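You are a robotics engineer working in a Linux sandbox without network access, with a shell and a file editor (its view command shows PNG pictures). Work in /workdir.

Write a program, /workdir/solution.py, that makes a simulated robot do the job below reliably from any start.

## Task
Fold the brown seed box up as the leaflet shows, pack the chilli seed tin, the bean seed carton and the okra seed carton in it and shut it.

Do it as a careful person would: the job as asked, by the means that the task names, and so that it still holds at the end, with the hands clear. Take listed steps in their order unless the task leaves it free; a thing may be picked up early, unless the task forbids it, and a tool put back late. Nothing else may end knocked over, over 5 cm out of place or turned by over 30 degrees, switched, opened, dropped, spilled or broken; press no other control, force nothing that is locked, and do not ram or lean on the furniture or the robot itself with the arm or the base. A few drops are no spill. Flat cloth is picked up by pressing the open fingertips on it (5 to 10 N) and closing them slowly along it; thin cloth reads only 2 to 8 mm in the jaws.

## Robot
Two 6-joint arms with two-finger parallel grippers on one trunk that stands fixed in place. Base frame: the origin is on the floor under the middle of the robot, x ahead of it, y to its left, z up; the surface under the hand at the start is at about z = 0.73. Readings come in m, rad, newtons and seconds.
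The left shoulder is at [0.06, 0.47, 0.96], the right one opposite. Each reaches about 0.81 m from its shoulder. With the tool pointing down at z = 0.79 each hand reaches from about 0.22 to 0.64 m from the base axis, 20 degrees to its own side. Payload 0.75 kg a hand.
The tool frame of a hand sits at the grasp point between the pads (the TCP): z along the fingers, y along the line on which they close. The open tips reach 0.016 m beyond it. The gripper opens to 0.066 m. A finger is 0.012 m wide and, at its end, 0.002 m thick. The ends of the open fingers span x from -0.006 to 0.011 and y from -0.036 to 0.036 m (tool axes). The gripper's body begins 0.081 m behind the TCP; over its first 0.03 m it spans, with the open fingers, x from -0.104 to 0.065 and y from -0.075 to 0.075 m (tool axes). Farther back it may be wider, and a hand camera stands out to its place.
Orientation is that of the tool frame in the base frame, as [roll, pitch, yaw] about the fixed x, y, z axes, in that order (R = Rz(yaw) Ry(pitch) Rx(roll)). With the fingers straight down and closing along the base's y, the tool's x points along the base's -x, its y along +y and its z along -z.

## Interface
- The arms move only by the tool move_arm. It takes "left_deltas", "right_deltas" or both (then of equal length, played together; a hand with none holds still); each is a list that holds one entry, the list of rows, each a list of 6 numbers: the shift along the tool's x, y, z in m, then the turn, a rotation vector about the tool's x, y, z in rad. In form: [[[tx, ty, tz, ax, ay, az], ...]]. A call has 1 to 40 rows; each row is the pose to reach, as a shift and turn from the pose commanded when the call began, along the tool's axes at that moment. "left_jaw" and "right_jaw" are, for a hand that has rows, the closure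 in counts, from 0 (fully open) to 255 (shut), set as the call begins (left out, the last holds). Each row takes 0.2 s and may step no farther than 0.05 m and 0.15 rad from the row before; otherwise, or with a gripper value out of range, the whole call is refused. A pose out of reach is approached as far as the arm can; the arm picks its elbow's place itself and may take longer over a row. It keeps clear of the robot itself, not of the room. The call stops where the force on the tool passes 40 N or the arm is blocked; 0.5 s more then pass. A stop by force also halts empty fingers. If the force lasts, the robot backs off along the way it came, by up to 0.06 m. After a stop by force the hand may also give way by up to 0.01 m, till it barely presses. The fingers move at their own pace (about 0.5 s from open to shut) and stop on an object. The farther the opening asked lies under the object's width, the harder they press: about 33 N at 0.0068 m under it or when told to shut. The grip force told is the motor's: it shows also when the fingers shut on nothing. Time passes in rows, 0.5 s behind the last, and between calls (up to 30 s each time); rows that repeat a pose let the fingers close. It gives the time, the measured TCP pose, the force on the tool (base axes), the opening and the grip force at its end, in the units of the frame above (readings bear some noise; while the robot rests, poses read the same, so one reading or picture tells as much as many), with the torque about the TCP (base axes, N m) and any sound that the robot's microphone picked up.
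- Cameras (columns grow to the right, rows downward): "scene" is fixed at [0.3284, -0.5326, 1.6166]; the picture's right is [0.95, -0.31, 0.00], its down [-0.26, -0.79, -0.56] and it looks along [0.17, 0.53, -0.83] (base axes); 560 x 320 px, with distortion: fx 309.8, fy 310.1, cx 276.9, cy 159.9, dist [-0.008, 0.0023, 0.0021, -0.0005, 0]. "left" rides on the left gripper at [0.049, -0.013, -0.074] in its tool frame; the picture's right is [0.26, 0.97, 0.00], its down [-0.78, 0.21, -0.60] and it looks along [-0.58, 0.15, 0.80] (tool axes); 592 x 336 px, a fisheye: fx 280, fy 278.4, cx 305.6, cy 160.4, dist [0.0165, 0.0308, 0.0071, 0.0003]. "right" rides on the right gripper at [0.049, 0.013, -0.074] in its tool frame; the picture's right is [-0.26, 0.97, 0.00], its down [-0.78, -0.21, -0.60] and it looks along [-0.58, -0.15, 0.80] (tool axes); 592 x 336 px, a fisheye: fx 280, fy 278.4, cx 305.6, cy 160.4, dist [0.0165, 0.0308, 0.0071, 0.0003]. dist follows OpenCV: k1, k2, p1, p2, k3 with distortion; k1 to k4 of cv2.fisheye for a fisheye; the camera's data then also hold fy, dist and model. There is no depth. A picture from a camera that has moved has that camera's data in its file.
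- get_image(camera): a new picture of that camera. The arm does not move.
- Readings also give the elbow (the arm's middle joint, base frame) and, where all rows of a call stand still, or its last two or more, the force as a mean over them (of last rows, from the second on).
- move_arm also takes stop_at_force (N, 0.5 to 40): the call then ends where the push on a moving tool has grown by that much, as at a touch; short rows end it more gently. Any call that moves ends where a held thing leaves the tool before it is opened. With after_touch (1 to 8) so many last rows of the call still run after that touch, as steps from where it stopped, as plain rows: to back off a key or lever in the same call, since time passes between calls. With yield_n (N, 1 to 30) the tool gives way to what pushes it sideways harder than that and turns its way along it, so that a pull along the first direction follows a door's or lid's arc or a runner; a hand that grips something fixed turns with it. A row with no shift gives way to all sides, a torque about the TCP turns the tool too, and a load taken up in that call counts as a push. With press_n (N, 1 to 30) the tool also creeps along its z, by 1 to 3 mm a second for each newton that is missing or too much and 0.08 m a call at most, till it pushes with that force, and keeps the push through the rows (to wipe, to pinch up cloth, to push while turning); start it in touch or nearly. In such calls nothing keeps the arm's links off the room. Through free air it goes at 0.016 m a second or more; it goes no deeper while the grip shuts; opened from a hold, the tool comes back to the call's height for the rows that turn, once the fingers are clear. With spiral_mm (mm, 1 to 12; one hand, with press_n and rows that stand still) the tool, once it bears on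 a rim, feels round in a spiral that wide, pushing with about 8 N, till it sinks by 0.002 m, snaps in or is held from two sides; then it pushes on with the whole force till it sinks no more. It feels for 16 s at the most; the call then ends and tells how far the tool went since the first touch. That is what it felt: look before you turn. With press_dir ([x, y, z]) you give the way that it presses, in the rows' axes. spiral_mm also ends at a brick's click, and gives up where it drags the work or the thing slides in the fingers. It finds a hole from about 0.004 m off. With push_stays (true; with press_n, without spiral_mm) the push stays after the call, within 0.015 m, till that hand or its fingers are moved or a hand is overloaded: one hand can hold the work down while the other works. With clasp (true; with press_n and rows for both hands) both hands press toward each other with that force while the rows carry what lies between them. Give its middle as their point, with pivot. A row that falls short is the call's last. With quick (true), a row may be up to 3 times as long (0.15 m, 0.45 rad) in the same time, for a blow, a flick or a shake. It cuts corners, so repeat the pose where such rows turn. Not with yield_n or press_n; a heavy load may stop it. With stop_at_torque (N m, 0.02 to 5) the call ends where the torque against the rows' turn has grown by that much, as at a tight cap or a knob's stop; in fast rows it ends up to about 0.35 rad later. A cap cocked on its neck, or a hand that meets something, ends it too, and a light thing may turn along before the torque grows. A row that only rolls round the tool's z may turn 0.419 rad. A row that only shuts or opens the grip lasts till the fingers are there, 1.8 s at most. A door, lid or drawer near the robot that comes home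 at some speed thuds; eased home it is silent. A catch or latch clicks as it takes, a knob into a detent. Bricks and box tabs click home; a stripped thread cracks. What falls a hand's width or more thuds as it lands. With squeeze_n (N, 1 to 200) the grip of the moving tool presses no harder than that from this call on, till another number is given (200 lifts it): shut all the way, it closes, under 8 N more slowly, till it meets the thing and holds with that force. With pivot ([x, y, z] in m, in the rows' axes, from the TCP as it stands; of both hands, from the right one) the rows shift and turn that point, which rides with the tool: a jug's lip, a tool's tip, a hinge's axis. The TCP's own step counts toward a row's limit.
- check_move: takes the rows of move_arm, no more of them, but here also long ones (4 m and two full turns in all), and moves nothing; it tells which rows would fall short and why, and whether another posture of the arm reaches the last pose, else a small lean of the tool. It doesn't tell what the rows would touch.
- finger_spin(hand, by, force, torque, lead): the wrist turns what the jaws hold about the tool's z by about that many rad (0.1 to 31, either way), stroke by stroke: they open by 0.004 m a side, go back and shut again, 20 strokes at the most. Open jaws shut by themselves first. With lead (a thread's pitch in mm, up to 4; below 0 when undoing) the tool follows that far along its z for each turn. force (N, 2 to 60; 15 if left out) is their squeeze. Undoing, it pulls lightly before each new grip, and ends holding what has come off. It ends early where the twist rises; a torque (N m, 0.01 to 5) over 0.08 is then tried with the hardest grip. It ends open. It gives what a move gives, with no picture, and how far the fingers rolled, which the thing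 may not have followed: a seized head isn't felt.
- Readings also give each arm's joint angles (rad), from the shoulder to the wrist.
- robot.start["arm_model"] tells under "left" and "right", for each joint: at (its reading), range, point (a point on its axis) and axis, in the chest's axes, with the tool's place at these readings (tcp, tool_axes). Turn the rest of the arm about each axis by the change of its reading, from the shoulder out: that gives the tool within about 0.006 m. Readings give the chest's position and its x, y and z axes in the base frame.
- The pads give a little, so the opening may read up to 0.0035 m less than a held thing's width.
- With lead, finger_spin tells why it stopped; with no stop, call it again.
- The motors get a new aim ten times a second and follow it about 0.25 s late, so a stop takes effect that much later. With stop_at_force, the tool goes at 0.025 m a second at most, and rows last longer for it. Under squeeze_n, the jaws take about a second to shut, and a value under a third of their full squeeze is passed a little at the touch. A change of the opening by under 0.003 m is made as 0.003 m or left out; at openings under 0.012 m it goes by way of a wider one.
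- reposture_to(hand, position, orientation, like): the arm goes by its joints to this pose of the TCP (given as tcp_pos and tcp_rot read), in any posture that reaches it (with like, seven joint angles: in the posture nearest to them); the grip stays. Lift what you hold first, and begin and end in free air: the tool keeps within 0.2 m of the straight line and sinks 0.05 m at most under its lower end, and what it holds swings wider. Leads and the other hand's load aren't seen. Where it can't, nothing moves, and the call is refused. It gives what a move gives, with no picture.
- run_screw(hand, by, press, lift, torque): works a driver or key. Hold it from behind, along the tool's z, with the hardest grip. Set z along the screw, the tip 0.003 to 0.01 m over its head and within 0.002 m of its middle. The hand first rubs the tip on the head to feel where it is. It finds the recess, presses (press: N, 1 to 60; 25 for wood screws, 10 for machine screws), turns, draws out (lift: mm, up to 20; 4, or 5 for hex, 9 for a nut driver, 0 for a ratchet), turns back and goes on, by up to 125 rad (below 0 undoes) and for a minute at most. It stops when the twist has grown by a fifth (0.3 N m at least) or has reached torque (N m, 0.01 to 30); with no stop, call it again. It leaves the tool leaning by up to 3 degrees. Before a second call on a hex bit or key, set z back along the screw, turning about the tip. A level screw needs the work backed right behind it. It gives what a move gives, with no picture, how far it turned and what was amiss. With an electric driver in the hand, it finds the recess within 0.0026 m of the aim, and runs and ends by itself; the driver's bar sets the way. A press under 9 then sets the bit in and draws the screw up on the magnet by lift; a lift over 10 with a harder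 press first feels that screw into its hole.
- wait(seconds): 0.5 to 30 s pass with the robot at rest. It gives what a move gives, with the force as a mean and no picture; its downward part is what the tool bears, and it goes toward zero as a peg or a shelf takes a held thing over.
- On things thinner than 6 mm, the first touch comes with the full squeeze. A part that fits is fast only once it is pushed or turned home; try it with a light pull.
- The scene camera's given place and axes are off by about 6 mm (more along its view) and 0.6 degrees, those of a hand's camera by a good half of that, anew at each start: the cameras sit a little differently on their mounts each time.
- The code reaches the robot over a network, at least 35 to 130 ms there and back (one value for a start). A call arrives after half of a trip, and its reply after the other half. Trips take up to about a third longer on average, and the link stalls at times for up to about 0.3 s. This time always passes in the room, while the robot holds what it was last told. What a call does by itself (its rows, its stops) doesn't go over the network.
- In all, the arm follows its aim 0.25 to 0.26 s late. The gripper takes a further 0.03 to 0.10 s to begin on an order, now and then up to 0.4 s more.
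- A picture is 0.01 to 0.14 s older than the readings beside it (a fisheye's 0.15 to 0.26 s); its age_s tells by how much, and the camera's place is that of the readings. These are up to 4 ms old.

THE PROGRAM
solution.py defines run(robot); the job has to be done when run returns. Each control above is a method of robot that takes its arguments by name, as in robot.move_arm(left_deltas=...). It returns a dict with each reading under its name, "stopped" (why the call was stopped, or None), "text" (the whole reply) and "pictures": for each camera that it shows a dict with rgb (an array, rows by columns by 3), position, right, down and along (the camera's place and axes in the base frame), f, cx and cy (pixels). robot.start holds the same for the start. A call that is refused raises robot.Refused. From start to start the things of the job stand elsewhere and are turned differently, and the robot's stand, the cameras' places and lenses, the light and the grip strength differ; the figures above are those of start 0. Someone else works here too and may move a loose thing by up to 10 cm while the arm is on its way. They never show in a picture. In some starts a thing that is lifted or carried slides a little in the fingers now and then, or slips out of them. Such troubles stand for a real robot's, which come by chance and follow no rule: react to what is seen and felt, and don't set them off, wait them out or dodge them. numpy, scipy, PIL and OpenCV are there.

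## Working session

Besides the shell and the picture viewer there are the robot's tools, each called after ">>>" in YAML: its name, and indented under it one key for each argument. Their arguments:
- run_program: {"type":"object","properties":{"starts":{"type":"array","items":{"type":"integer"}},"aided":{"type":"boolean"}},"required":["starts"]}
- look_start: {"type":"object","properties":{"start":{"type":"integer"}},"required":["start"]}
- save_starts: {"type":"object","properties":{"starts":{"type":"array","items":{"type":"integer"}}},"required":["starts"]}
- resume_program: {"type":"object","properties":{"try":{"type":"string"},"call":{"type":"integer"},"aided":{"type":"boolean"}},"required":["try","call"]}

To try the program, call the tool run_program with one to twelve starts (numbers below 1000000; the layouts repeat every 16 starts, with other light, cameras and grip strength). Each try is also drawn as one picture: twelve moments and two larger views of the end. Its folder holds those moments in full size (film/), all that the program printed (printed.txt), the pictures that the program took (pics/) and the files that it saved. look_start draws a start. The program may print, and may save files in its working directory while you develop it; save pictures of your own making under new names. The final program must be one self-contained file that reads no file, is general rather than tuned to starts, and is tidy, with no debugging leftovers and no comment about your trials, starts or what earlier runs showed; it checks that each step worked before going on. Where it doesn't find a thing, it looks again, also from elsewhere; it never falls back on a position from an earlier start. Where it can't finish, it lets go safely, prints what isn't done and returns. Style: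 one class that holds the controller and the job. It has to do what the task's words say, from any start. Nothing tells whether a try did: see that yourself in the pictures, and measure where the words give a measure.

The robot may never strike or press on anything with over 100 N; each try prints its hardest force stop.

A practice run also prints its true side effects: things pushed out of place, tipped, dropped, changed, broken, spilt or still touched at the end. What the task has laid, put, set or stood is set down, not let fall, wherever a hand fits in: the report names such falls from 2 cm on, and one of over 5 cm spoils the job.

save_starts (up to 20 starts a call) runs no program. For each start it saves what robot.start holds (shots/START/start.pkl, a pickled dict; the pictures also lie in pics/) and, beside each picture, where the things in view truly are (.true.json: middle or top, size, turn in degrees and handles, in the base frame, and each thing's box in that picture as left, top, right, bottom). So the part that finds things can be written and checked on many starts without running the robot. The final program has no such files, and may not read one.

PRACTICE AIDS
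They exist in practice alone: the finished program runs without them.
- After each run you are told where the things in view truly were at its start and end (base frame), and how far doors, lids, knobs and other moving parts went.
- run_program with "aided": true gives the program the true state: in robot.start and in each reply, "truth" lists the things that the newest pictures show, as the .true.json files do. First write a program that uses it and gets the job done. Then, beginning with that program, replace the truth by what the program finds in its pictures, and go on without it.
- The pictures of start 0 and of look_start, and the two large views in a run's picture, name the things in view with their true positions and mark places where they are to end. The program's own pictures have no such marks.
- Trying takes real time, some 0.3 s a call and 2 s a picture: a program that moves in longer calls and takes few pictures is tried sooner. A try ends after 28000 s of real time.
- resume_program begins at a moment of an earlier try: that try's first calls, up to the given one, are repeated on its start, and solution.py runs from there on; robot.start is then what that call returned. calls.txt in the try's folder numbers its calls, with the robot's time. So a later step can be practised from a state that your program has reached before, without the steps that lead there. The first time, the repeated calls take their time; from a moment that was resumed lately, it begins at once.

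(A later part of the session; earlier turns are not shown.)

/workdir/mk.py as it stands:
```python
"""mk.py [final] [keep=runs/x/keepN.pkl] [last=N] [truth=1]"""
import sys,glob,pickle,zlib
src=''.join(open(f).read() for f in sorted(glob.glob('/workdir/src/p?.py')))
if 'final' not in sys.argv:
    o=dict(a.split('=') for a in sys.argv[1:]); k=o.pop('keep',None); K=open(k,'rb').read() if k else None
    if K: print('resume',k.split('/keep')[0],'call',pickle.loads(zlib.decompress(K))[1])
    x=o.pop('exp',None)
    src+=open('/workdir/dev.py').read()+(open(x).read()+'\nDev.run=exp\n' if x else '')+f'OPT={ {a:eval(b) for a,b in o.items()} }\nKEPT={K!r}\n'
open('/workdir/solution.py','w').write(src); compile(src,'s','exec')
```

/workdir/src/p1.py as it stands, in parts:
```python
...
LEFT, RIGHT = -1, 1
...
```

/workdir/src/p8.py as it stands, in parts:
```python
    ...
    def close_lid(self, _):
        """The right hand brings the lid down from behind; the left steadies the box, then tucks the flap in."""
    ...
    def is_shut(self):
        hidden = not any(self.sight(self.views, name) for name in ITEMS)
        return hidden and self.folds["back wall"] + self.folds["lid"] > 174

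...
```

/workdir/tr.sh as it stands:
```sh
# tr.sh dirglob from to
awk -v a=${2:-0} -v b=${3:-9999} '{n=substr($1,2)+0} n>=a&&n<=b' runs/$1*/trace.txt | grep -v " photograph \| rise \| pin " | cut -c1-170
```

```bash
cd /workdir && cat src/p7.py src/p8.py src/p9.py; cat dev.py
```

```text
    # ---------------------------------------------------------------- folding the lid

    def float_lid(self, attempt):
        """Tips the tray over the pinned lid. That sets the lid's crease, so that its rim then stands off the table."""
        def tipped(angle):
            hinge = vec(0, 119.5, 1.5)
            return self.at(LEFT, hinge + rot(-X * angle) @ (vec(3, -68, 25) - hinge), tool(14, roll=90, lean=-angle))

        self.bring_to(LID_SITES[RIGHT], ELBOW_ROOM)
        with self.checked({"lid": (0, 40)}, toward=100):
            self.grip_wall(14)
            self.go(RIGHT, self.at(RIGHT, (40, 150, 80), tool(25)))
            self.pin(RIGHT, 12)
            self.go(LEFT, *(tipped(a) for a in np.linspace(0, 45 + 4 * attempt, 8)))
            self.wait(3)
            self.go(LEFT, *(tipped(a) for a in (32, 22, 12)))
            self.rise(RIGHT)
            self.go(LEFT, tipped(6), tipped(0))
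            self.folds["lid"] = 13
            self.rise(LEFT, jaws=30)

    def fold_flap(self, attempt):
        def under(angle, x, off, force=0, radius=28):
            point = vec(x, 252.5, 1.5) + radius * swing(Y, angle) + off * swing(Y, angle + 90)
            axes = fork(np.interp(angle, (60, 130), (46, 36)), swing(Y, min(angle, 85) + 90))
            return self.finger(RIGHT, point, axes, 64, force * swing(Y, angle + 90))

        self.bring_to(LID_SITES[RIGHT], ELBOW_ROOM)
        self.lift_lid()
        with self.checked({"flap": (0, 90)}, toward=100):
            self.travel({RIGHT: under(0, 128, 90), LEFT: self.at(LEFT, (15, 170, 90), tool(32, 45))}, {RIGHT: 64, LEFT: 0})
            self.move({RIGHT: [under(0, 130, 8)], LEFT: [self.at(LEFT, (15, 170, 35), tool(32, 45))]}, settle=True)
            self.go(LEFT, self.at(LEFT, (15, 170, 12), tool(32, 45)), least=2)
            self.go(RIGHT, under(0, 90, 4), under(0, 59, 4), least=3)
            self.go(LEFT, *(self.at(LEFT, (15, 170, 3), tool(32, 45), force) for force in (0, 22)), least=4)
            self.go(RIGHT, *(under(a, np.interp(a, (30, 90), (57, 54)), np.interp(a, (20, 50, 90), (-9, -7, -2)),
                                   np.interp(a, (15, 40, 100), (5, 4, 3.5))) for a in np.linspace(20, 100 + 10 * attempt, 16)))
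            self.wait(5)
            self.go(RIGHT, *(under(a, 54, -4) for a in range(90, 44, -10)), under(45, 110, -4, radius=40), under(70, 110, -4, radius=90))
            self.folds["flap"] = 52
            self.rise(LEFT)

    def fold_wing(self, s, attempt):
        def under(x, z, force=0, tilt=46):
            return self.finger(s, (x, 200, z), tool(tilt, 0 if s == RIGHT else 15), 65, force)

        def arc(angle, effort=0):
            force = effort * np.interp(angle, (0, 30, 90, 170), (0, 3, 5, 7)) * swing(X, angle + 90)
            return under(87 + 28 * cos(angle) + 2 * sin(angle), 28 * sin(angle) + max(0, -4 * cos(angle)), force,
                         np.interp(angle, (60, 130), (46, 36)))

        def holder(height, force=0):
            return self.at(-s, (20, 160, height), tool(30, 45 if s == RIGHT else 15), force)

        name, overfold = f"{HANDS[s]} wing", min(166 + 4 * attempt, 174)
        self.lift_lid()
        self.bring_to(LID_SITES[s], ELBOW_ROOM)
        with self.checked({name: (0, 120)}, toward=100):
            self.travel({s: under(165, 90), -s: holder(100)}, {s: 60, -s: 0})
            self.move({s: [under(165, 10), under(150, 5)], -s: [holder(45)]}, settle=True)
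            self.go(s, under(135, 3), under(119, 3), least=3)
            self.go(-s, holder(3), holder(3, 18), least=4)
            self.go(s, *(arc(a, 1) for a in np.linspace(20, overfold, 11)), least=2)
            self.wait(4)
            self.go(s, *(arc(a) for a in np.linspace(overfold, 70, 7)), under(115, 35), under(135, 85))
            self.folds[name] = 92
            self.rise(-s)

    def lift_lid(self):
        self.achieve("creasing the lid", lambda: self.folds["lid"] > 6, self.float_lid)

    def fold_lid(self):
        self.achieve("folding the flap", lambda: self.folds["flap"] > 42, self.fold_flap)
        for s in (RIGHT, LEFT):
            name = f"{HANDS[s]} wing"
            self.achieve(f"folding the {name}", lambda: self.folds[name] > 88, partial(self.fold_wing, s))

    def raise_back(self, _):
        """Folds the back wall up, with the lid as its lever."""
        def under(wall, lid, x, off, force=0):
            axes = fork(np.interp(wall + lid, (50, 105), (46, 36)), swing(Y, min(wall + lid, 85) + 90))
            return self.finger(RIGHT, x * X + on_lid(wall, lid, 95, off), axes, 60, force * swing(Y, wall + lid + 90))

        self.lift_lid()
        self.bring_to(PACK_SITE, ELBOW_ROOM[1:2])
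        with self.checked({"back wall": (0, 70)}):
            self.travel({RIGHT: under(0, 0, 150, 90), LEFT: self.at(LEFT, (30, -32, 90), tool(18, 20, 90))}, {RIGHT: 60, LEFT: 0})
            self.go(RIGHT, under(0, 0, 150, 8), settle=True)
            self.pin(LEFT, 20)
            self.go(RIGHT, under(0, 0, 110, 3.5), under(0, 0, 78, 3.5), least=3)
            self.go(RIGHT, *(under(a, 15, np.interp(a, (10, 70), (74, 68)), np.interp(a, (10, 70), (-9, -2)), 2) for a in np.linspace(0, 84, 18)))
            self.wait(4)
            self.go(RIGHT, *(under(a, 15, 68, -4) for a in range(80, 29, -10)), under(30, 15, 140, -4))
            self.folds.update({"back wall": 33, "lid": 15})
            self.rise(LEFT, RIGHT, height=130)

    def fold_back(self):
        self.achieve("raising the back wall", lambda: self.folds["back wall"] > 22, self.raise_back)

    # ---------------------------------------------------------------- packing

    def grasp(self, s, name, height, back=0):
        """The pose in which a hand takes an item where it was seen; moved back, it shows it to the camera."""
        item, seen = ITEMS[name], self.items[name]
        twist = 0 if item.round else wrap(seen.yaw - self.pose[2] - item.turn, 180)
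        axes = rot(Z * twist) @ self.berth(s, name, 0)[1]
        return seen.place + height * Z + axes @ (20 * (back > 0), 0, -back), axes, np.zeros(3)

    def berth(self, s, name, height, outside=False):
        """The pose in which a hand holds an item over its place in the box, or abreast of that outside it."""
        item = ITEMS[name]
        return self.at(s, (175 if outside else s * item.place[0], item.place[1], height),
                       tool(0) if item.turn else tool(18, roll=-90))

    def seek(self, name):
        """Looks for an item over the whole table, beginning where it was last seen."""
        spots = [vec(x, y, 0) for y in (-280, 300, -90, 90, -440, 440) for x in (340, 500)]
        if name in self.items:
            spots.sort(key=lambda spot: np.linalg.norm(spot - self.items[name].place))
        for spot in spots:
            s = LEFT if spot[1] > 0 else RIGHT
            axes = self.at(s, spot, tool(14, roll=-90), pose=AHEAD)[1]
            self.travel({-s: self.aside(-s)})
            seen = self.sight(self.photograph({s: (spot + axes @ (110, 0, -250), axes, np.zeros(3))}), name)
            if seen:
                return seen
        raise RuntimeError(f"the {name} is nowhere to be seen")

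    def close_in(self, name):
        """Nears an item, look by look, till it lies just before the fingers. Gives the hand."""
        s, near = None, False
        for _ in range(7):
            before = self.items[name]
            if s is None or s * before.place[1] > 60:
                s = LEFT if before.place[1] > self.pose[1] else RIGHT
                self.travel({hand: self.aside(hand) for hand in HANDS})
            views = self.photograph({s: self.grasp(s, name, 6, 60 if near else 130)})
            seen = self.items[name] = self.sight(views, name) or self.seek(name)
            shift = np.linalg.norm(seen.place - before.place)
            if near and shift < 10:
                return s
            near = shift < 30
        raise RuntimeError(f"the {name} could not be made out")

    def transfer(self, s, name):
        """Picks an item up, carries it low and sets it down at its place in the box."""
        def held():
            return abs(self.width(s) - width + 1) < 4

        width = ITEMS[name].size[1]
        inside = clearance(self.pose, PANELS["floor"].corners, self.items[name].place[None]) < 0
        way = [self.grasp(s, name, 6), self.grasp(s, name, 34)]
        if not inside:
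            way += [self.berth(s, name, 34, True), self.berth(s, name, 68, True), self.berth(s, name, 68)]
        self.go(s, self.grasp(s, name, 60), way[1], jaws=min(width + (12 if inside else 26), OPEN), settle=True)
        self.go(s, way[0], least=3)
        self.go(s, way[0], jaws=0, least=8, squeeze_n=6)
        if not held():
            raise RuntimeError(f"the {name} is not in the fingers")
        try:
            self.go(s, *way[1:], self.berth(s, name, 34), self.berth(s, name, 26), step=20, least=2, settle=True)
        except RuntimeError:
            if held():
                self.go(s, self.grasp(s, name, max(self.arms[s].aim[0][2], 6)), way[0])
            raise
        self.go(s, self.berth(s, name, 8), least=3)
        self.go(s, self.berth(s, name, 8), jaws=width + 7, least=5)
        self.go(s, self.berth(s, name, 100))

    def stowed(self, name):
        """Whether the item was last seen lying at its place in the box."""
        item, seen = ITEMS[name], self.items[name]
        twist = 0 if item.round else wrap(seen.yaw - self.pose[2] - item.turn, 180)
        return np.linalg.norm(seen.place - self.berth(RIGHT, name, 0)[0]) + abs(twist) / 3 < 15

    def pack(self, name):
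        def act(_):
            with self.checked():
                s = self.close_in(name)
                if not self.stowed(name):
                    self.transfer(s, name)
            if not self.stowed(name):
                self.items[name] = self.sight(self.views, name) or self.seek(name)

        self.bring_to(PACK_SITE, slack=2)
        self.achieve(f"packing the {name}", partial(self.stowed, name), act, tries=6)
        del self.items[name]

    # ---------------------------------------------------------------- shutting

    def close_lid(self, _):
        """The right hand brings the lid down from behind; the left steadies the box, then tucks the flap in."""
        def front(y, z, force=0, tilt=45):
            return self.at(LEFT, (0, y, z), tool(tilt, 90, 90), force)

        def behind(wall, lid, along, tilt, opening=OPEN, push=0, brace=0, off=-1.5):
            opening += 5 * (wall + lid + tilt < 180)
            return self.finger(RIGHT, on_lid(wall, lid, along, off), tool(tilt, -90), -opening,
                               push * swing(Y, wall + lid + 90) - brace * Y)

        def on_flap(lid, flap, push, gap=0):
            face = swing(Y, 180 + lid + flap)
            point = on_lid(90, lid, 133) + np.interp(lid, (76, 81), (24, 15)) * swing(Y, 90 + lid + flap)
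            point -= (1.5 + gap + 4.9 * abs(sin(45 + lid + flap))) * face
            return front(*point[1:], push * face)

        self.bring_to(SHUT_SITE, slack=2)
        with self.checked({"back wall": (88, 88), "flap": (88, 88), "lid": (60, 96)},
                          {"back wall": (26, 50), "lid": (10, 30)},
                          {"back wall": (40, 54), "lid": (30, 54), "flap": (44, 76)}):
            self.travel({RIGHT: self.aside(RIGHT)}, {RIGHT: 0})
            self.travel({LEFT: front(-100, 90), RIGHT: self.at(RIGHT, (0, 290, 130), tool(50, -90))}, {LEFT: OPEN})
            self.move({LEFT: [front(-90, 30)], RIGHT: [behind(8, 15, 140, 65, 0)]}, settle=True)
            self.go(LEFT, front(-77, 30), least=3)
            raising = ((25, 15, 122, 65), (40, 17, 118, 65), (55, 20, 95, 62), (66, 20, 58, 60), (76, 18, 20, 60),
                       (88, 18, 4, 60))
            self.go(RIGHT, *(behind(*row, 0, 200 / (48 + row[2])) for row in raising), least=5, hold=10)
            self.go(RIGHT, *(behind(*row, 0) for row in ((76, 18, 20, 60), (60, 18, 45, 60), (40, 18, 45, 60))), least=4)
            self.go(RIGHT, behind(40, 18, 62, 60), jaws=OPEN, least=4, settle=True)
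            closing = ((47, 18, 52, 60), (60, 18, 53, 63), (75, 20, 55, 65), (90, 30, 57, 64), (90, 42, 57, 54),
                       (90, 54, 57, 44), (90, 66, 56, 35))
            self.go(RIGHT, *(behind(*row, push=(row[0] + row[1] - 65) / 25) for row in closing), least=5)
            if np.linalg.norm(self.tip(RIGHT)[0] - self.arms[RIGHT].aim[0]) > 12:
                raise RuntimeError("the lid is caught")
            self.go(LEFT, front(-100, 35), front(-100, 80), on_flap(66, 50, 0, gap=8))
            tuck = ((66, 55, 1), (66, 70, 3), (66, 85, 4), (66, 105, 5), (72, 105, 5), (77, 103, 5), (81, 98, 4))
            self.move({LEFT: [on_flap(*row) for row in tuck],
                       RIGHT: [behind(90, lid, 56, 68 - lid / 2, push=4 + (lid - 66) / 4, brace=0.7 * push) for lid, _, push in tuck]}, least=6)
            self.go(LEFT, front(-75, 62), front(-75, 100), front(-58, 90, tilt=20), least=3)
            self.move({LEFT: [front(-58, 53, force, 20) for force in (0, 6, 12)],
                       RIGHT: [behind(90, 90, 56, 24, brace=3, off=-5)]}, least=5)
            self.wait(5)
            self.go(RIGHT, *(self.at(RIGHT, point, tool(24, -90)) for point in ((0, 70, 70), (0, 150, 150))), least=3)
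            self.rise(LEFT, height=130)

    def is_shut(self):
        hidden = not any(self.sight(self.views, name) for name in ITEMS)
        return hidden and self.folds["back wall"] + self.folds["lid"] > 174

    def shut(self):
        self.achieve("shutting the lid", self.is_shut, self.close_lid)

    # ---------------------------------------------------------------- the job

    def steps(self):
        return [("finding the things", self.survey),
                ("laying the blank out", self.lay_out),
                ("folding the sides", self.fold_sides),
                ("folding the ears", self.fold_ears),
                ("folding the front wall", self.fold_front),
                ("locking the inner wall", self.fold_inner_wall),
                ("folding the flap and the wings", self.fold_lid),
                ("folding the back wall", self.fold_back),
                *((f"packing the {name}", partial(self.pack, name)) for name in ITEMS),
                ("shutting the box", self.shut)]

    def run(self):
        steps = self.steps()
        for index, (_, step) in enumerate(steps):
            try:
                step()
            except RuntimeError as trouble:
                self.let_go()
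                print(f"Gave up, as {trouble}. Not done: {', '.join(name for name, _ in steps[index:])}.")
                return
        print("The box is folded, packed and shut.")


def run(robot):
    SeedBoxJob(robot).run()


# ---- development harness
import pickle,sys,traceback,time
np.set_printoptions(precision=1,suppress=True,linewidth=200)
def tname(n): return n.replace('brown seed box','').strip().replace('lid wing','wing').replace('lid flap','flap')
def short(n): return ''.join(w[0] for w in n.split())
class Tap:
    def __init__(s,r,n): s._r=r; s.start=r.start; s.Refused=r.Refused; s.n=n; s.T={}; s.log=[]; s.note(r.start)
    def note(s,o):
        s.T.update({tname(t['name']):dict(t,n=s.n) for t in o.get('truth',[])})
    def __getattr__(s,name):
        def f(**a):
            s.n+=1; o=getattr(s._r,name)(**a); s.note(o)
            if name!='get_image':
                x=[l[:160] for l in o['text'].split('\n') if not l.startswith(('left_','right_','chest','time','truth','stops so far')) and 'allow' not in l]
                if x and 'stopped' not in x[0]: print(f'  NOTE #{s.n}',x)
            return o
        return f
def truth_state(T,since=-1):
    T={k:t for k,t in T.items() if t['n']>=since}
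    f={k:T[k]['now'] for k in HINGES if k in T and 'now' in T[k]}
    if '' not in T: return None,f
    pose=vec(*np.array(T['']['centre'][:2])*1e3,T['']['yaw'])
    return pose,f
class Dev(SeedBoxJob):
    def snap(self,s):
        v=SeedBoxJob.snap(self,s); v.id=len(PICS)
        PICS.append(dict(s=s,joints=v.joints,png=cv2.imencode('.png',v.rgb)[1],n=self.robot.n,T=dict(self.robot.T),errors=self.arms[s].errors.copy())); return v
    def play(self,rows,jaws,settle,**k):
        try: SeedBoxJob.play(self,rows,jaws,settle,**k)
        finally:
            if self.pose is not None:
                who=[f.name for f in traceback.extract_stack() if f.name not in('play','move','go','travel','<lambda>')][-1]
                B=rot(Z*self.pose[2]); o=vec(*self.pose[:2],0); F=lambda v:','.join(f'{x:.0f}' for x in v); line=f'#{self.robot.n} {who}'
                for s in rows:
                    p=self.tip(s)[0]; line+=f" | {HANDS[s][0]} {F((p-o)@B)} e {F((p-rows[s][-1][0])@B)} F {F(np.array(self.reply[HANDS[s]+'_contact_force'])@B)} w{self.width(s):.0f}"
                tp,tf=truth_state(self.robot.T,self.robot.n)
                if tp is not None: line+=f" | box {F((vec(*tp[:2],0)-o)@B[:,:2])},{wrap(tp[2]-self.pose[2]):.0f} t{self.robot.T['']['tilt']:.0f}"
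                line+=' '+' '.join(f'{short(n)}={a:.0f}' for n,a in tf.items() if abs(a-SHOWN.get(n,0))>1.4 and not SHOWN.update({n:a}))
                TRACE.append(line)
    def send(self,commands,jaws,options):
        SeedBoxJob.send(self,commands,jaws,options)
        for s in commands:
            q=self.read_joints(s); qc=self.inverse(s,*self.arms[s].command,q)[0]; tcp,_,P,A=self.forward(s,q); h=HANDS[s]
            TAU.append((self.robot.n,s,q,qc-q,np.cross(A,tcp-P)@self.reply[h+'_contact_force']/1e3+A@self.reply[h+'_torque']))
    def compare(self,tag,since):
        tp,tf=truth_state(self.robot.T,since); o=f'  {tag} #{self.robot.n} {self.pose}'
        if tp is not None: o+=f' err {vec(*(self.pose-tp)[:2],wrap(self.pose[2]-tp[2]))}'
        for n,a in self.folds.items():
            if abs(a-SEEN.get(n,0))>2.5 or abs(a-tf.get(n,a))>4:
                SEEN[n]=a; o+=f' {short(n)}={a:.0f}'+(f'({tf[n]:.0f})' if n in tf else '')+('!' if abs(a-tf.get(n,a))>5 else '')
        print(o)
    def fit(self,views,reaches,*a,**k):
        q=SeedBoxJob.fit(self,views,reaches,*a,**k)
        if k.get('calibrate'): self.compare(f'cal q{q:.2f}',-1)
        return q
    def sight(self,views,name):
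        r=SeedBoxJob.sight(self,views,name); t=self.robot.T.get(name)
        o='none' if not r else f'{r.place[:2].round()} {r.yaw:.0f} q{r.quality:.2f}'+(f" err {(r.place[:2]-np.array(t['centre'][:2])*1e3).round()} {0 if ITEMS[name].round else wrap(r.yaw-t['yaw'],180):.0f}" if t else '')
        if views: TRACE.append(f'#{self.robot.n} sight {name[:4]} pic{views[0].id} {o}')
        return r
    def state(self): return {k:v for k,v in self.__dict__.items() if k not in('robot','reply','views')}
    def interpret(self,views,doubts):
        rec=dict(ids=[v.id for v in views],pose=self.pose.copy(),folds=dict(self.folds),doubts=doubts,n=self.robot.n); since=PICS[views[0].id]['n']
        q=SeedBoxJob.interpret(self,views,doubts); rec.update(out=(self.pose.copy(),dict(self.folds),q),truth=truth_state(self.robot.T,since)); LOOKS.append(rec)
        self.compare(f'look{len(LOOKS)-1} q{q:.2f}',since)
        if OPT.get('truth'): self.folds.update(rec['truth'][1]); q=max(0.9,self.fit(views,(10,5,3)))
        return q
    def steps(self):
        def wrapped(i,name,f):
            def g():
                import zlib
                print(f'STEP {i} {name} #{self.robot.n} t={self.reply["time_s"]:.0f}'); open(f'keep{i}.pkl','wb').write(zlib.compress(pickle.dumps((i,self.robot.n,self.state()))))
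                r=f()
                if r is not None: self.compare(f'-> {r}',-1)
            return name,g
        return [wrapped(i,*x) for i,x in enumerate(SeedBoxJob.steps(self))][OPT.get('first',0):OPT.get('last',99)+1]
def run(robot):
    global TAU,PICS,LOOKS,TRACE,SHOWN,SEEN
    import zlib
    TAU=[]; PICS,LOOKS,TRACE,SHOWN,SEEN=[],[],[],{},{}
    if KEPT:
        i,n,st=pickle.loads(zlib.decompress(KEPT)); OPT['first']=i; j=Dev.__new__(Dev); j.__dict__.update(st); j.robot=Tap(robot,n); j.views=[]; j.wait(0.5); j.items={n:j.items[n] for n in list(ITEMS)[max(0,i-8):]}
    else: j=Dev(Tap(robot,0))
    o=sys.stdout; sys.stdout=open('out.txt','w')
    try: j.run()
    except Exception: traceback.print_exc(file=sys.stdout,limit=-4)
    finally:
        print('END',j.robot.n,j.reply['time_s'],' '.join(f'{short(n)}={a:.0f}' for n,a in truth_state(j.robot.T)[1].items() if abs(a)>1))
        sys.stdout.close(); sys.stdout=o; open('trace.txt','w').write('\n'.join(TRACE)+'\n')
        pickle.dump(dict(tau=TAU,pics=PICS,looks=LOOKS,state=j.state()),open('log.pkl','wb'))
```

```bash
cd /workdir && sh tr.sh 076_start323 378 407; echo; sh tr.sh 076_start328 380 410; ls runs/076_start323 runs/076_start323/pics | tail -40
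```

```text
#378 sight chil pic83 [391.  49.] 0 q0.93 err [-4.  1.] 0
#378 sight okra pic83 [339.  67.] 80 q0.73 err [-5. -0.] 2
#379 grip_wall | l -10,-65,101 e 0,3,2 F 3,3,5 w32 | r 266,62,203 e -1,1,3 F -8,9,0 w0 | box 1,5,-0 t0 
#380 grip_wall | l -3,-65,25 e -0,3,-0 F -11,-9,3 w32 | box 1,5,-0 t0 
#381 grip_wall | l -2,-65,25 e 1,3,-0 F -7,-5,3 w8 | box 1,7,-0 t0 
#382 drag | l -2,-67,29 e 1,1,0 F 9,9,-8 w8 | box 3,4,-0 t0 
#383 drag | l -130,20,25 e 0,-1,0 F -7,-13,4 w8 | box -62,33,-81 t0 
#384 withdraw | l -12,-69,98 e -1,-1,-2 F 2,-1,-8 w30 | box -5,2,0 t0 wt=80 bw=31
#388 close_lid | r 18,326,199 e -1,-4,-1 F -10,-7,0 w0 | box -6,1,-0 t0 
#389 close_lid | l -0,-101,89 e -0,-1,-1 F -2,1,5 w66 | r 1,292,127 e 1,2,-3 F -2,-1,4 w0 | box -6,1,-0 t0 
#390 close_lid | l 1,-91,30 e 1,-1,0 F 10,-5,7 w66 | r -1,251,60 e -1,1,1 F 6,4,7 w0 | box -6,1,-0 t0 
#391 close_lid | l 0,-78,29 e 0,-1,-1 F 9,-7,6 w66 | box -6,1,-0 t0 
#392 close_lid | r 2,73,52 e 2,-2,1 F 6,9,6 w0 | box -6,1,-0 t0 bw=90 l=19 lbe=90 rbe=90
#393 close_lid | r -1,136,66 e -1,1,-2 F -1,-3,3 w0 | box -6,1,-0 t0 bw=41 l=15 lbe=86 rbe=86
#394 close_lid | r 0,161,52 e 0,1,-1 F -2,-3,4 w66 | box -6,1,-0 t0 
#395 close_lid | r 0,47,55 e 0,-0,-0 F 8,11,6 w66 | box -6,1,1 t0 bw=90 l=66 lbe=90 rbe=90
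#396 close_lid | l 1,-77,103 e 1,-1,-1 F 1,-1,-7 w66 | box -6,1,1 t0 
#398 close_lid | l -0,-63,59 e -0,2,4 F 0,-3,7 w66 | r 2,47,41 e 2,2,-3 F 10,15,8 w66 | box -6,3,1 t0 bw=89 l=86 f=44
#399 close_lid | l -2,-59,90 e -2,-1,-0 F 13,-8,2 w66 | box -6,3,1 t0 
#400 close_lid | l 2,-57,52 e 2,1,-1 F 1,1,14 w66 | r 1,42,42 e 1,-3,1 F 9,13,1 w66 | box -7,-1,1 t0 l=92 f=-31
#402 close_lid | r -0,149,151 e -0,-1,1 F -9,-11,-3 w66 | box -7,-2,1 t0 f=-38
#407 sight okra pic87 [434. 100.] -2 q0.76 err [-4.  0.] 0

#380 grip_wall | l -2,-68,25 e 1,-0,-0 F -11,-8,4 w8 | box 2,5,-0 t0 
#381 drag | l -3,-69,26 e 0,-1,-3 F 1,1,-9 w8 | box 1,4,-0 t0 
#382 drag | l -132,15,27 e 1,-1,2 F -8,-13,5 w8 | box -62,32,-81 t1 
#383 withdraw | l -11,-69,99 e 0,-1,-1 F 1,0,-8 w30 | box -8,5,0 t0 wt=81
#387 close_lid | r 24,327,200 e 2,-1,0 F -12,-9,1 w0 | box -6,2,-0 t0 
#388 close_lid | l -0,-100,89 e -0,-0,-1 F -4,1,5 w66 | r -1,290,128 e -1,0,-2 F -3,-1,6 w0 | box -6,2,-0 t0 
#389 close_lid | l -0,-90,30 e -0,-0,-0 F 8,-4,7 w66 | r -1,251,57 e -1,2,-2 F 7,4,7 w0 | box -6,2,-0 t0 
#390 close_lid | l -1,-78,29 e -1,-1,-1 F 8,-5,7 w66 | box -6,4,-0 t0 
#391 close_lid | r 1,73,53 e 1,-2,2 F 6,10,7 w0 | box -6,4,-0 t0 bw=89 l=22 lbe=90 rbe=90
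#392 close_lid | r 0,133,67 e 0,-1,-1 F -4,-3,4 w0 | box -6,4,-0 t0 bw=41 l=18 lbe=86
#393 close_lid | r 0,160,52 e 0,-0,-1 F -1,-3,5 w66 | box -6,5,-0 t0 
#394 close_lid | r 1,48,56 e 1,0,1 F 9,12,6 w66 | box -7,5,-0 t0 bw=90 l=63 lbe=90
#395 close_lid | l -0,-77,103 e -0,-0,-0 F -1,-1,-8 w66 | box -7,5,-0 t0 
#397 close_lid | l 1,-62,57 e 1,3,2 F -2,-0,5 w66 | r 1,47,42 e 1,2,-3 F 10,16,6 w66 | box -7,5,-0 t0 bw=87 l=86 f=91
#398 close_lid | l -1,-58,89 e -1,-0,-1 F 11,-8,1 w66 | box -7,5,-0 t0 
#399 close_lid | l 3,-61,47 e 3,-3,-6 F -6,4,10 w66 | r 0,41,46 e 0,-4,5 F 11,15,3 w66 | box -7,-0,1 t0 l=94 f=85 lw=95
#401 close_lid | r -1,147,150 e -1,-3,0 F -11,-12,-3 w66 | box -7,-0,1 t0 f=84
#406 sight okra pic88 none
#406 sight bean pic88 none
#406 sight chil pic88 none
397_left.json
397_left.png
398_right.json
398_right.png
401_right.json
401_right.png
403_right.json
403_right.png
412_left.json
412_left.png
413_right.json
413_right.png
416_left.json
416_left.png
418_left.json
418_left.png
428_left.json
428_left.png
429_right.json
429_right.png
437_left.json
437_left.png
438_right.json
438_right.png
459_left.json
459_left.png
460_right.json
460_right.png
480_left.json
480_left.png
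481_right.json
481_right.png
501_left.json
501_left.png
502_right.json
502_right.png
522_left.json
522_left.png
523_right.json
523_right.png
```

```bash
cd /workdir && cat ed.py && cat x.py | head -30 && cat src/p6.py
```

```text
import glob
def sub(a,b,n=1):
    hits=[f for f in sorted(glob.glob('/workdir/src/p?.py')) if a in open(f).read()]
    c=sum(open(f).read().count(a) for f in hits)
    assert c==n or (n==0 and c),(c,a)
    for f in hits: t=open(f).read(); open(f,'w').write(t.replace(a,b))
def method(text):
    """replaces the method (with decorators) of the same name"""
    import re
    name=re.search(r'def (\w+)',text).group(1); ind=re.search(r'( *)def ',text).group(1)
    for f in sorted(glob.glob('/workdir/src/p?.py')):
        t=open(f).read(); m=re.search(rf'^(?:{ind}@.*\n)*{ind}def {name}\(.*\n(?:(?:{ind} .*)?\n)*',t,re.M)
        if m: open(f,'w').write(t[:m.start()]+('' if 'DELETE' in text else text.strip('\n')+('\n\n' if ind else '\n\n\n'))+t[m.end():]); return
    assert 0,name
def exp(self):
    self.locked=True; self.creased=[n for n in self.creased if 'front' not in n and n not in FRONT and 'side' not in n]; self.folds.update(zip(FRONT,(90,82,98))); self.folds.update({EARS[1,-1]:90,EARS[-1,-1]:90})
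    self.items={n:None for n in ITEMS}
    mv=self.move
    def sab(paths,*a,**k):
        if len(paths)==2 and len(paths[LEFT])==7: paths={s:p[:N] for s,p in paths.items()}
        if len(paths)==2 and len(paths[LEFT])==3: return
        mv(paths,*a,**k)
    for N in (2,7,None):
        self.move=sab if N else mv
        self.close_lid(0); print('shut?',self.is_shut())
    # ---------------------------------------------------------------- folding the tray

    def raise_side(self, s, attempt):
        """Folds a side up with one finger. A flat side is first prised off the table by friction on its cut edge."""
        def edge(angle, radius=47, inward=0, upward=0, height=0.5):
            return self.finger(s, vec(91.5, 0, height) + radius * swing(X, angle), tool(10 if flat else 40), 30,
                               upward * swing(X, angle + 90) - inward * swing(X, angle))

        def brace(force):
            return self.at(-s, (10, 0, 3), tool(26), vec(-force, 0, -18))

        self.bring_to(SIDE_SITES[s], [(175 * s, 0, 0)])
        name, down, grip = SIDES[s], (4, 6, 3)[attempt % 3], min(15 + attempt, 17)
        flat = self.folds[name] < 5
        with self.checked({name: (0, 90)}):
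            self.travel({s: edge(0, 57, height=70), -s: self.at(-s, (10, 0, 80), tool(26))}, {s: 30, -s: 0})
            self.go(s, edge(0, 57, height=12), settle=True)
            self.pin(-s, 18)
            if flat:
                self.go(s, edge(0, 56, height=4), edge(0, 53, 0, -down), least=3)
                self.move({s: [edge(0, 47, 2, -down), edge(0, 47, grip, -down / 2)], -s: [brace(0), brace(5)]}, least=3)
                self.go(s, *(edge(a, 47, grip, 3 * (a / 36) ** 0.7) for a in (1, *range(2, 39, 2))), pace=3)
                self.wait(1.5)
                self.move({s: [edge(32, 47), edge(24, 62)], -s: [brace(0)]}, least=3)
                self.folds[name] = 12
            else:
                gap = min(self.folds[name] / 2.2, 5)
                self.go(s, edge(0, 54, height=gap), edge(0, 42, height=gap), least=3)
                self.go(s, *(edge(a, 35, 0, max(a / 18, 3)) for a in (15, 30, 45, 65, 80, 95, 110)),
                        edge(80, 39), edge(55, 43), edge(50, 61), least=3)
                self.folds[name] = 50
            self.rise(s, -s)

    def overfold_sides(self, angles, seconds):
        """Presses both sides in against each other, so far past upright that they spring back to it."""
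        def push(s, angle, force=0, radius=36):
            point = vec(91.5 + 1.5 * sin(angle), 0, 1.5) + radius * swing(X, angle) - 2.5 * swing(X, angle + 90)
            return self.at(s, point, tool(25), force * swing(X, angle + 90))

        with self.checked({**dict.fromkeys(SIDES.values(), (50, 110)), **dict.fromkeys(EARS.values(), (-36, 10))}):
            self.travel({s: self.at(s, (142, 0, 80), tool(25)) for s in HANDS}, dict.fromkeys(HANDS, 0))
            self.move({s: [push(s, 25, radius=55)] for s in HANDS}, settle=True)
            self.move({s: [push(s, min(a, angles[s]), np.interp(min(a, angles[s]), (50, 130, 150), (0, 6, 10)))
                           for a in np.linspace(35, max(angles.values()), 18)] for s in HANDS})
            self.wait(seconds)
            self.move({s: [push(s, a) for a in np.linspace(angles[s] - 10, 60, 9)] for s in HANDS})
            self.folds.update(dict.fromkeys(SIDES.values(), 87))
            self.rise(*HANDS)

    def fold_sides(self):
        for s, name in SIDES.items():
            self.achieve(f"lifting the {name}", lambda: self.folds[name] > 38, partial(self.raise_side, s), tries=8)
        angles = dict.fromkeys(HANDS, 150.0)

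        def act(attempt):
            if attempt:
                for s, name in SIDES.items():
                    angles[s] = np.clip(angles[s] + (89 - self.folds[name]) / 0.5 - 2, 120, 158)
            self.bring_to(TRAY_SITE)
            self.overfold_sides(angles, 20)

        self.achieve("setting the sides upright", lambda: min(self.folds[name] for name in SIDES.values()) > 87.5, act)

    def fold_ear(self, s, end, attempt):
        """Pinches an ear at the front (end -1) or the back (end 1) and swings it in, past square."""
        def pinch(angle, height=28):
            turn = rot(3 * Y) @ rot(Z * angle * end)
            axes = tool(0, roll=180 + max(8 - angle, 0)) if end < 0 else tool(0, lean=13)
            return self.at(s, vec(91.5, 68 * end, 1.5) + turn @ (0, 40 * end, height), turn @ axes)

        self.bring_to(TRAY_SITE)
        name, overfold = EARS[s, end], 148 + 5 * attempt
        start = self.folds[name]
        if s == LEFT:
            hover = self.at(RIGHT, (70, 175, 85), tool(30))
        else:
            hover = self.at(LEFT, (52, 108, 85), tool(24, 10)) if end < 0 else self.at(LEFT, (45, -105, 85), tool(24))
        with self.checked({name: (-30, 120)}):
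            self.travel({s: self.at(s, (170, 60 * end, 130), tool(12, roll=-90 + 60 * end)), -s: hover}, {s: 30, -s: 0})
            self.travel({s: pinch(start, 80)})
            self.go(s, pinch(start), settle=True)
            self.pin(-s, 14)
            self.go(s, pinch(max(start, 8)), jaws=0, least=4)
            self.go(s, *(pinch(a) for a in np.linspace(max(start, 8), overfold, 15)))
            self.wait(4)
            self.go(s, *(pinch(a) for a in np.linspace(overfold, 92, 6)))
            self.folds[name] = 86
            self.rise(s, jaws=20)
            self.rise(-s)

    def fold_ears(self):
        for (s, end), name in EARS.items():
            self.achieve(f"folding the {name}", lambda: self.folds[name] > 78, partial(self.fold_ear, s, end))

    def raise_front(self, _):
        """Tips the tray up by an ear so that a finger gets under the front wall, and folds that up."""
        def under(angle, x, off, force=0, radius=75):
            face = swing(-Y, angle + 90)
            return self.finger(LEFT, x * X + on_front(angle, 0, 0, radius - 55, off), fork(40, face), 40, force * face)

        def ear(height, tipped=0):
            point, turn = vec(-143, -68 - 40 * cos(self.folds["left front ear"]), height), rot(Y * tipped)
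            return self.at(RIGHT, 91 * X + turn @ point, turn @ tool(22, roll=-87))

        self.bring_to(TRAY_SITE)
        with self.checked({"front wall": (0, 90)}):
            self.travel({LEFT: under(0, 140, 80)}, {LEFT: 40})
            self.travel({RIGHT: ear(88)}, {RIGHT: 25})
            self.move({RIGHT: [ear(28)], LEFT: [under(0, 112, 40), under(0, 107, 10)]}, settle=True)
            self.go(RIGHT, ear(28), jaws=0, least=4)
            self.go(RIGHT, ear(28, 7), least=4)
            self.go(LEFT, under(0, 100, 4), under(0, 75, 4), least=3)
            self.go(RIGHT, ear(28, 1), least=3)
            self.rise(RIGHT, height=85, jaws=20)
            self.go(RIGHT, self.at(RIGHT, (0, -15, 85), tool(20)), jaws=0)
            self.pin(RIGHT, 18)
            self.go(LEFT, *(under(a, max(76 - a / 5, 70), -5, min(3, 4 * (a / 90) ** 0.6)) for a in range(10, 86, 5)))
            self.wait(4)
            self.go(LEFT, *(under(a, 71, -4) for a in range(80, 44, -5)), under(45, 110, -4), under(60, 120, -4, radius=120))
            self.folds["front wall"] = 45
            self.rise(RIGHT)

    def crease_wall_top(self, _):
        """Pinches the narrow wall top and bends it over, so that the wall later rolls at the right crease first."""
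        def pinch(wall, top, along=-4, off=0):
            axes = tool(27, roll=90, lean=90 - wall - top - 6 * min(top / 20, 1))
            return self.at(LEFT, on_front(wall, top, 0, along, off), axes)

        def outside(height):
            return self.at(LEFT, (0, -135, height), tool(27, roll=90, lean=-5))

        self.bring_to(TRAY_SITE)
        with self.checked({"front wall": (20, 70), "wall top": (0, 90), "inner wall": (0, 0)}):
            self.travel({LEFT: outside(115), RIGHT: self.at(RIGHT, (70, 112, 85), tool(28, 20))}, {LEFT: 40, RIGHT: 0})
            self.pin(RIGHT, 20)
            self.go(LEFT, outside(62), settle=True)
            self.go(LEFT, pinch(80, 0, 22, 17), step=10)
            self.go(LEFT, pinch(80, 0, 22), pinch(80, 0), jaws=16, least=3)
            self.go(LEFT, pinch(80, 0), jaws=0, least=4)
            self.go(LEFT, *(pinch(np.interp(a, (23, 64), (80, 48)), a) for a in range(0, 93, 4)))
            self.wait(5)
            self.go(LEFT, *(pinch(48, a) for a in range(86, 49, -6)))
            self.go(LEFT, pinch(48, 50), pinch(48, 50, 65), jaws=25, least=4)
            self.folds.update({"front wall": 46, "wall top": 51})
            self.rise(LEFT, RIGHT)

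    def roll_front(self):
        """Rolls the inner wall over the ears and down with one finger, while the other hand pins the floor."""
        def push(wall, top, total, along=33, gap=0):
            force = np.interp(total, (105, 150, 200, 250), (0, 3, 7, 8)) * (gap == 0) * swing(-Y, total + 90)
            point = 22 * X + on_front(wall, top, total - wall - top, along, -gap - 1.5 - 2.5 * max(0, sin(total)))
            return self.finger(LEFT, point, tool(14, roll=90), -48, force)

        wall, top, inner = (self.folds[name] for name in FRONT)
        total = wall + top + inner
        self.travel({LEFT: self.astride(125, -135), RIGHT: self.at(RIGHT, (46, 18, 85), tool(18))}, {LEFT: 48, RIGHT: 0})
        self.pin(RIGHT, 20)
        if inner < 35:
            self.go(LEFT, push(wall, top, total, gap=16), settle=True)
            self.go(LEFT, *(push(*row) for row in np.linspace((wall, top, total), (89, 65, total + 56), 9)))
            self.go(LEFT, *(push(*row) for row in np.linspace((89, 65, total + 56, 33), (89, 92, 200, 33), 8)))
        else:
            self.go(LEFT, self.astride(100, -74), self.astride(38, -74), jaws=OPEN, settle=True)
            self.go(LEFT, self.astride(44, -40), step=5)
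            self.go(LEFT, self.astride(75, -40), self.astride(75, -62), jaws=48)
        self.go(LEFT, *(push(*row) for row in np.linspace((89, 92, 200, 33), (89, 92, 235, 35), 8)))

    def astride(self, height, y=-68, force=0):
        """A pose of the left hand with a finger on either side of the front wall."""
        return self.at(LEFT, (22, y, height), tool(14, roll=90), force)

    def seat_tabs(self):
        """Squeezes the double wall at its foot and presses on its top till the tabs click into the floor."""
        def on_top(height, force=0):
            return self.at(RIGHT, (50, -62, height), tool(26), force)

        self.move({LEFT: [self.astride(19)], RIGHT: [(*self.arms[RIGHT].aim[:2], -8 * Z)]}, {LEFT: 28}, least=3)
        for _ in range(3):
            self.go(LEFT, self.astride(11, force=5), jaws=28, least=4)
            self.go(LEFT, self.astride(11), jaws=0, least=5)
            if self.width(LEFT) < 12:
                break
        self.rise(RIGHT, height=70)
        self.go(RIGHT, on_top(72), on_top(62), settle=True)
        self.go(LEFT, self.astride(11), jaws=0, least=3, squeeze_n=10)
        self.go(RIGHT, on_top(51), least=2)
        for force in (13, 18, 22):
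            self.move({RIGHT: [on_top(51, force)], LEFT: [self.astride(9, force=force - 3)]}, least=5, hold=15)
            if self.clicks:
                break
        self.withdraw(RIGHT, 0)
        self.rise(LEFT, jaws=24)

    def lock_front(self, _):
        self.bring_to(TRAY_SITE)
        self.clicks = 0
        with self.guarded():
            self.roll_front()
            self.seat_tabs()
        self.locked = self.clicks > 0
        if self.locked:
            self.folds.update(dict.fromkeys([*SIDES.values(), EARS[LEFT, -1], EARS[RIGHT, -1]], 90))
            self.folds.update(zip(FRONT, (90, 82, 98)))
            self.creased = [EARS[LEFT, 1], EARS[RIGHT, 1]]
            self.look()
        else:
            self.look(*(dict(zip(FRONT, ((38, 66), (40, 66), inner))) for inner in ((0, 30), (30, 86))))

    def fold_front(self):
        self.achieve("raising the front wall", lambda: self.folds["front wall"] > 35, self.raise_front)

    def fold_inner_wall(self):
        self.achieve("creasing the wall top", lambda: self.folds["wall top"] > 35, self.crease_wall_top)
        self.achieve("locking the front wall", lambda: self.locked, self.lock_front)
```

```bash
cd /workdir && cat > x.py <<'E'
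def exp(self):
    mv=self.move
    def sab(paths,*a,**k):
        if len(paths)==2 and len(paths[LEFT])>=6:
            for i in range(len(paths[LEFT])): mv({s:p[i:i+1] for s,p in paths.items()},*a,**k)
        else: mv(paths,*a,**k)
    self.move=sab
    self.close_lid(0); print('shut?',self.is_shut())
E
python3 mk.py keep=runs/076_start323/keep11.pkl exp=x.py
```

```text
resume runs/076_start323 call 378
```

>>> resume_program:
  try: "runs/076_start323"
  call: 378
  aided: true

```text
start 323: the program crashed; ended at 1000 s after 35 calls; force stops 0; side effects: none; picture: runs/077_start323/film.png
truly, at the start (base frame, m): brown seed box middle [0.348, 0.059, 0.731], turned -46.0 degrees; chilli seed tin middle [0.336, 0.298, 0.74], turned -112.0 degrees; brown seed box inside top [0.349, 0.06, 0.733], turned -46.0 degrees; bean seed carton middle [0.29, -0.266, 0.74], turned -103.0 degrees; okra seed carton middle [0.384, -0.312, 0.74], turned -104.0 degrees; brown seed box right front ear middle [0.358, -0.092, 0.731], turned to -0.0 degrees (shut 90.0, open 0.0); brown seed box left side middle [0.267, 0.142, 0.731], turned to 0.0 degrees (shut 90.0, open 0.0); brown seed box left back ear middle [0.336, 0.208, 0.731], turned to 0.0 degrees (shut 90.0, open 0.0); brown seed box back wall middle [0.416, 0.126, 0.731], turned to -0.0 degrees (shut 90.0, open 0.0); brown seed box right side middle [0.428, -0.024, 0.731], turned to 0.0 degrees (shut 90.0, open 0.0); brown seed box front wall middle [0.279, -0.008, 0.731], turned to -0.0 degrees (shut 90.0, open 0.0); brown seed box left front ear middle [0.197, 0.074, 0.731], turned to -0.0 degrees (shut 90.0, open 0.0); brown seed box inner wall middle [0.24, -0.045, 0.731], turned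 to 0.0 degrees (shut 90.0, open 0.0); brown seed box wall top middle [0.259, -0.027, 0.731], turned to -0.0 degrees (shut 90.0, open 0.0); brown seed box left lid wing middle [0.41, 0.266, 0.731], turned to 0.0 degrees (shut 90.0, open 0.0); brown seed box lid middle [0.481, 0.189, 0.731], turned to -0.0 degrees (shut 90.0, open 0.0)
truly, at the end (base frame, m): brown seed box inside top [0.395, 0.08, 0.733], turned 180.0 degrees; brown seed box wall top middle [0.396, 0.151, 0.78], turned to 80.9 degrees (shut 90.0, open 0.0); brown seed box back wall middle [0.395, 0.01, 0.756], turned to 87.5 degrees (shut 90.0, open 0.0); brown seed box front wall middle [0.396, 0.154, 0.756], turned to 89.5 degrees (shut 90.0, open 0.0); brown seed box inner wall middle [0.396, 0.147, 0.757], turned to 99.1 degrees (shut 90.0, open 0.0); brown seed box lid flap middle [0.396, 0.143, 0.754], turned to 83.6 degrees (shut 90.0, open 0.0); brown seed box lid middle [0.395, 0.075, 0.777], turned to 95.0 degrees (shut 90.0, open 0.0); brown seed box left side middle [0.487, 0.082, 0.756], turned to 89.9 degrees (shut 90.0, open 0.0); brown seed box right side middle [0.304, 0.083, 0.756], turned to 89.7 degrees (shut 90.0, open 0.0); box leaflet middle [0.774, -0.065, 0.867], turned -101.0 degrees
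truly, parts that move: brown seed box right front ear turns from 90 (shut) to 0 (open) degrees: -0 at the start, -27.2 to 148 on the way, 89.6 at the end; brown seed box left side turns from 90 (shut) to 0 (open) degrees: 0 at the start, 0 to 150.6 on the way, 89.9 at the end; brown seed box left back ear turns from 90 (shut) to 0 (open) degrees: 0 at the start, -38.2 to 148 on the way, 89.4 at the end; brown seed box back wall turns from 90 (shut) to 0 (open) degrees: -0 at the start, -3.2 to 90.5 on the way, 87.5 at the end; brown seed box right side turns from 90 (shut) to 0 (open) degrees: 0 at the start, 0 to 147.6 on the way, 89.7 at the end; brown seed box front wall turns from 90 (shut) to 0 (open) degrees: -0 at the start, -0 to 90.5 on the way, 89.5 at the end; brown seed box left front ear turns from 90 (shut) to 0 (open) degrees: -0 at the start, -37.7 to 148.2 on the way, 89.6 at the end; brown seed box inner wall turns from 90 (shut) to 0 (open) degrees: 0 at the start, 0 to 109.4 on the way, 99.1 at the end
Traceback (most recent call last):
  File "solution.py", line 1558, in run
    pickle.dump(dict(tau=TAU,pics=PICS,looks=LOOKS,state=j.state()),open('log.pkl','wb'))
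    ~~~~~~~~~~~^^^^^^^^^^^^^^^^^^^^^^^^^^^^^^^^^^^^^^^^^^^^^^^^^^^^^^^^^^^^^^^^^^^^^^^^^^
AttributeError: Can't get local object 'exp.<locals>.sab'
```

```bash
cd /workdir && sh tr.sh 077 394 415; for r in runs/076*; do echo $r; grep -h "close_lid" $r/trace.txt | sed -n '8p;10p;12p' | cut -c1-170; done
```

```text
#394 sab | r -0,136,65 e -0,1,-2 F -3,-2,4 w0 | box -5,2,1 t0 bw=41 l=15 lbe=86 rbe=86
#395 sab | r 0,162,52 e 0,2,-2 F -3,-3,5 w66 | box -5,2,1 t0 
#396 sab | r -0,47,56 e -0,-1,1 F 8,10,5 w66 | box -6,2,1 t0 bw=90 l=65 lbe=90 rbe=90
#397 sab | l 1,-77,103 e 1,-0,-0 F 1,-2,-7 w66 | box -6,2,1 t0 
#398 sab | l -1,-72,93 e -1,0,-0 F 9,-6,5 w66 | r -0,47,55 e -0,-1,1 F 3,5,4 w66 | box -6,2,1 t0 f=54
#399 sab | l -1,-68,86 e -1,0,-1 F 6,-7,6 w66 | r 1,47,54 e 1,-1,-1 F 6,11,5 w66 | box -5,2,1 t0 l=68 f=64
#400 sab | l -1,-65,83 e -1,-1,-1 F 9,-10,6 w66 | r 1,47,54 e 1,-1,-1 F 6,11,5 w66 | box -5,2,1 t0 f=72
#401 sab | l -2,-59,81 e -2,-1,1 F 10,-12,7 w66 | r 1,48,53 e 1,-0,-2 F 9,17,7 w66 | box -5,2,1 t0 bw=87 l=72 f=88
#402 sab | l -1,-61,69 e -1,0,2 F -3,-6,6 w66 | r 1,48,50 e 1,2,-0 F 11,21,9 w66 | box -6,3,1 t0 l=77 f=90
#403 sab | l -1,-64,60 e -1,-1,2 F -1,-7,6 w66 | r 1,45,52 e 1,-1,4 F 13,23,13 w66 | box -6,3,1 t0 bw=90 l=72 f=97
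#404 sab | l 0,-63,58 e 0,2,2 F -3,-0,4 w66 | r 2,46,42 e 2,0,-3 F 8,14,7 w66 | box -6,2,1 t0 bw=87 l=87 f=91
#405 sab | l -0,-58,90 e -0,0,-0 F 10,-7,1 w66 | box -5,2,1 t0 
#406 sab | l 4,-61,46 e 4,-3,-7 F -2,1,10 w66 | r 1,40,44 e 1,-5,3 F 9,12,2 w66 | box -6,-3,2 t0 l=95 f=84
#408 sab | r -0,150,152 e -0,-0,2 F -9,-11,-3 w66 | box -6,-3,2 t0 
#409 sab | l 2,-58,130 e 2,0,-0 F 2,-1,-8 w66 | box -5,-3,2 t0 
#413 sight okra pic2 none
#413 sight bean pic2 none
#413 sight chil pic2 none
runs/076_start323
#395 close_lid | r 0,47,55 e 0,-0,-0 F 8,11,6 w66 | box -6,1,1 t0 bw=90 l=66 lbe=90 rbe=90
#398 close_lid | l -0,-63,59 e -0,2,4 F 0,-3,7 w66 | r 2,47,41 e 2,2,-3 F 10,15,8 w66 | box -6,3,1 t0 bw=89 l=86 f=44
#400 close_lid | l 2,-57,52 e 2,1,-1 F 1,1,14 w66 | r 1,42,42 e 1,-3,1 F 9,13,1 w66 | box -7,-1,1 t0 l=92 f=-31
runs/076_start326
#405 close_lid | r -1,48,54 e -1,-0,-0 F 8,12,5 w66 | box 0,2,-0 t0 bw=90 l=66 lbe=90
#408 close_lid | l 1,-63,56 e 1,2,1 F -2,1,4 w66 | r 0,46,41 e 0,1,-3 F 4,11,5 w66 | box 0,2,-0 t0 bw=87 l=87 f=91
#410 close_lid | l 3,-60,47 e 3,-2,-6 F -5,3,10 w66 | r -0,41,44 e -0,-4,3 F 10,14,2 w66 | box 3,-3,1 t0 l=94 f=84
runs/076_start328
#394 close_lid | r 1,48,56 e 1,0,1 F 9,12,6 w66 | box -7,5,-0 t0 bw=90 l=63 lbe=90
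#397 close_lid | l 1,-62,57 e 1,3,2 F -2,-0,5 w66 | r 1,47,42 e 1,2,-3 F 10,16,6 w66 | box -7,5,-0 t0 bw=87 l=86 f=91
#399 close_lid | l 3,-61,47 e 3,-3,-6 F -6,4,10 w66 | r 0,41,46 e 0,-4,5 F 11,15,3 w66 | box -7,-0,1 t0 l=94 f=85 lw=95
runs/076_start330
#400 close_lid | r -1,47,56 e -1,-1,1 F 7,10,6 w66 | box -3,3,1 t0 bw=90 l=64 lbe=90 rbe=90
#403 close_lid | l 2,-63,56 e 2,2,0 F -3,0,3 w66 | r 1,47,41 e 1,1,-3 F 6,14,6 w66 | box -3,3,-0 t0 bw=87 l=87 f=91
#405 close_lid | l 4,-60,45 e 4,-2,-8 F -9,5,10 w66 | r -0,40,46 e -0,-5,4 F 7,12,2 w66 | box -3,-3,1 t0 l=95 f=85
runs/076_start331
#394 close_lid | r 1,48,56 e 1,-0,1 F 8,11,5 w66 | box -3,2,1 t0 bw=90 l=64 lbe=90
#397 close_lid | l 1,-63,57 e 1,2,1 F -1,-0,4 w66 | r 3,47,41 e 3,1,-3 F 7,12,6 w66 | box -3,3,-0 t0 bw=87 l=87 f=91
#399 close_lid | l 3,-60,47 e 3,-2,-6 F -2,2,10 w65 | r 1,42,44 e 1,-4,3 F 9,13,2 w66 | box -3,-2,1 t0 l=94 f=85
runs/076_start332
#392 close_lid | r -0,49,56 e -0,1,1 F 7,11,4 w66 | box 3,2,0 t0 bw=90 l=64 lbe=90
#395 close_lid | l 1,-63,56 e 1,2,1 F -0,-2,4 w66 | r 1,47,42 e 1,1,-3 F 8,13,6 w66 | box 3,2,-1 t0 bw=87 l=87 f=91
#397 close_lid | l 4,-60,46 e 4,-2,-7 F -2,1,11 w66 | r 1,41,45 e 1,-5,3 F 8,12,3 w66 | box 4,-3,0 t0 l=95 f=85
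```

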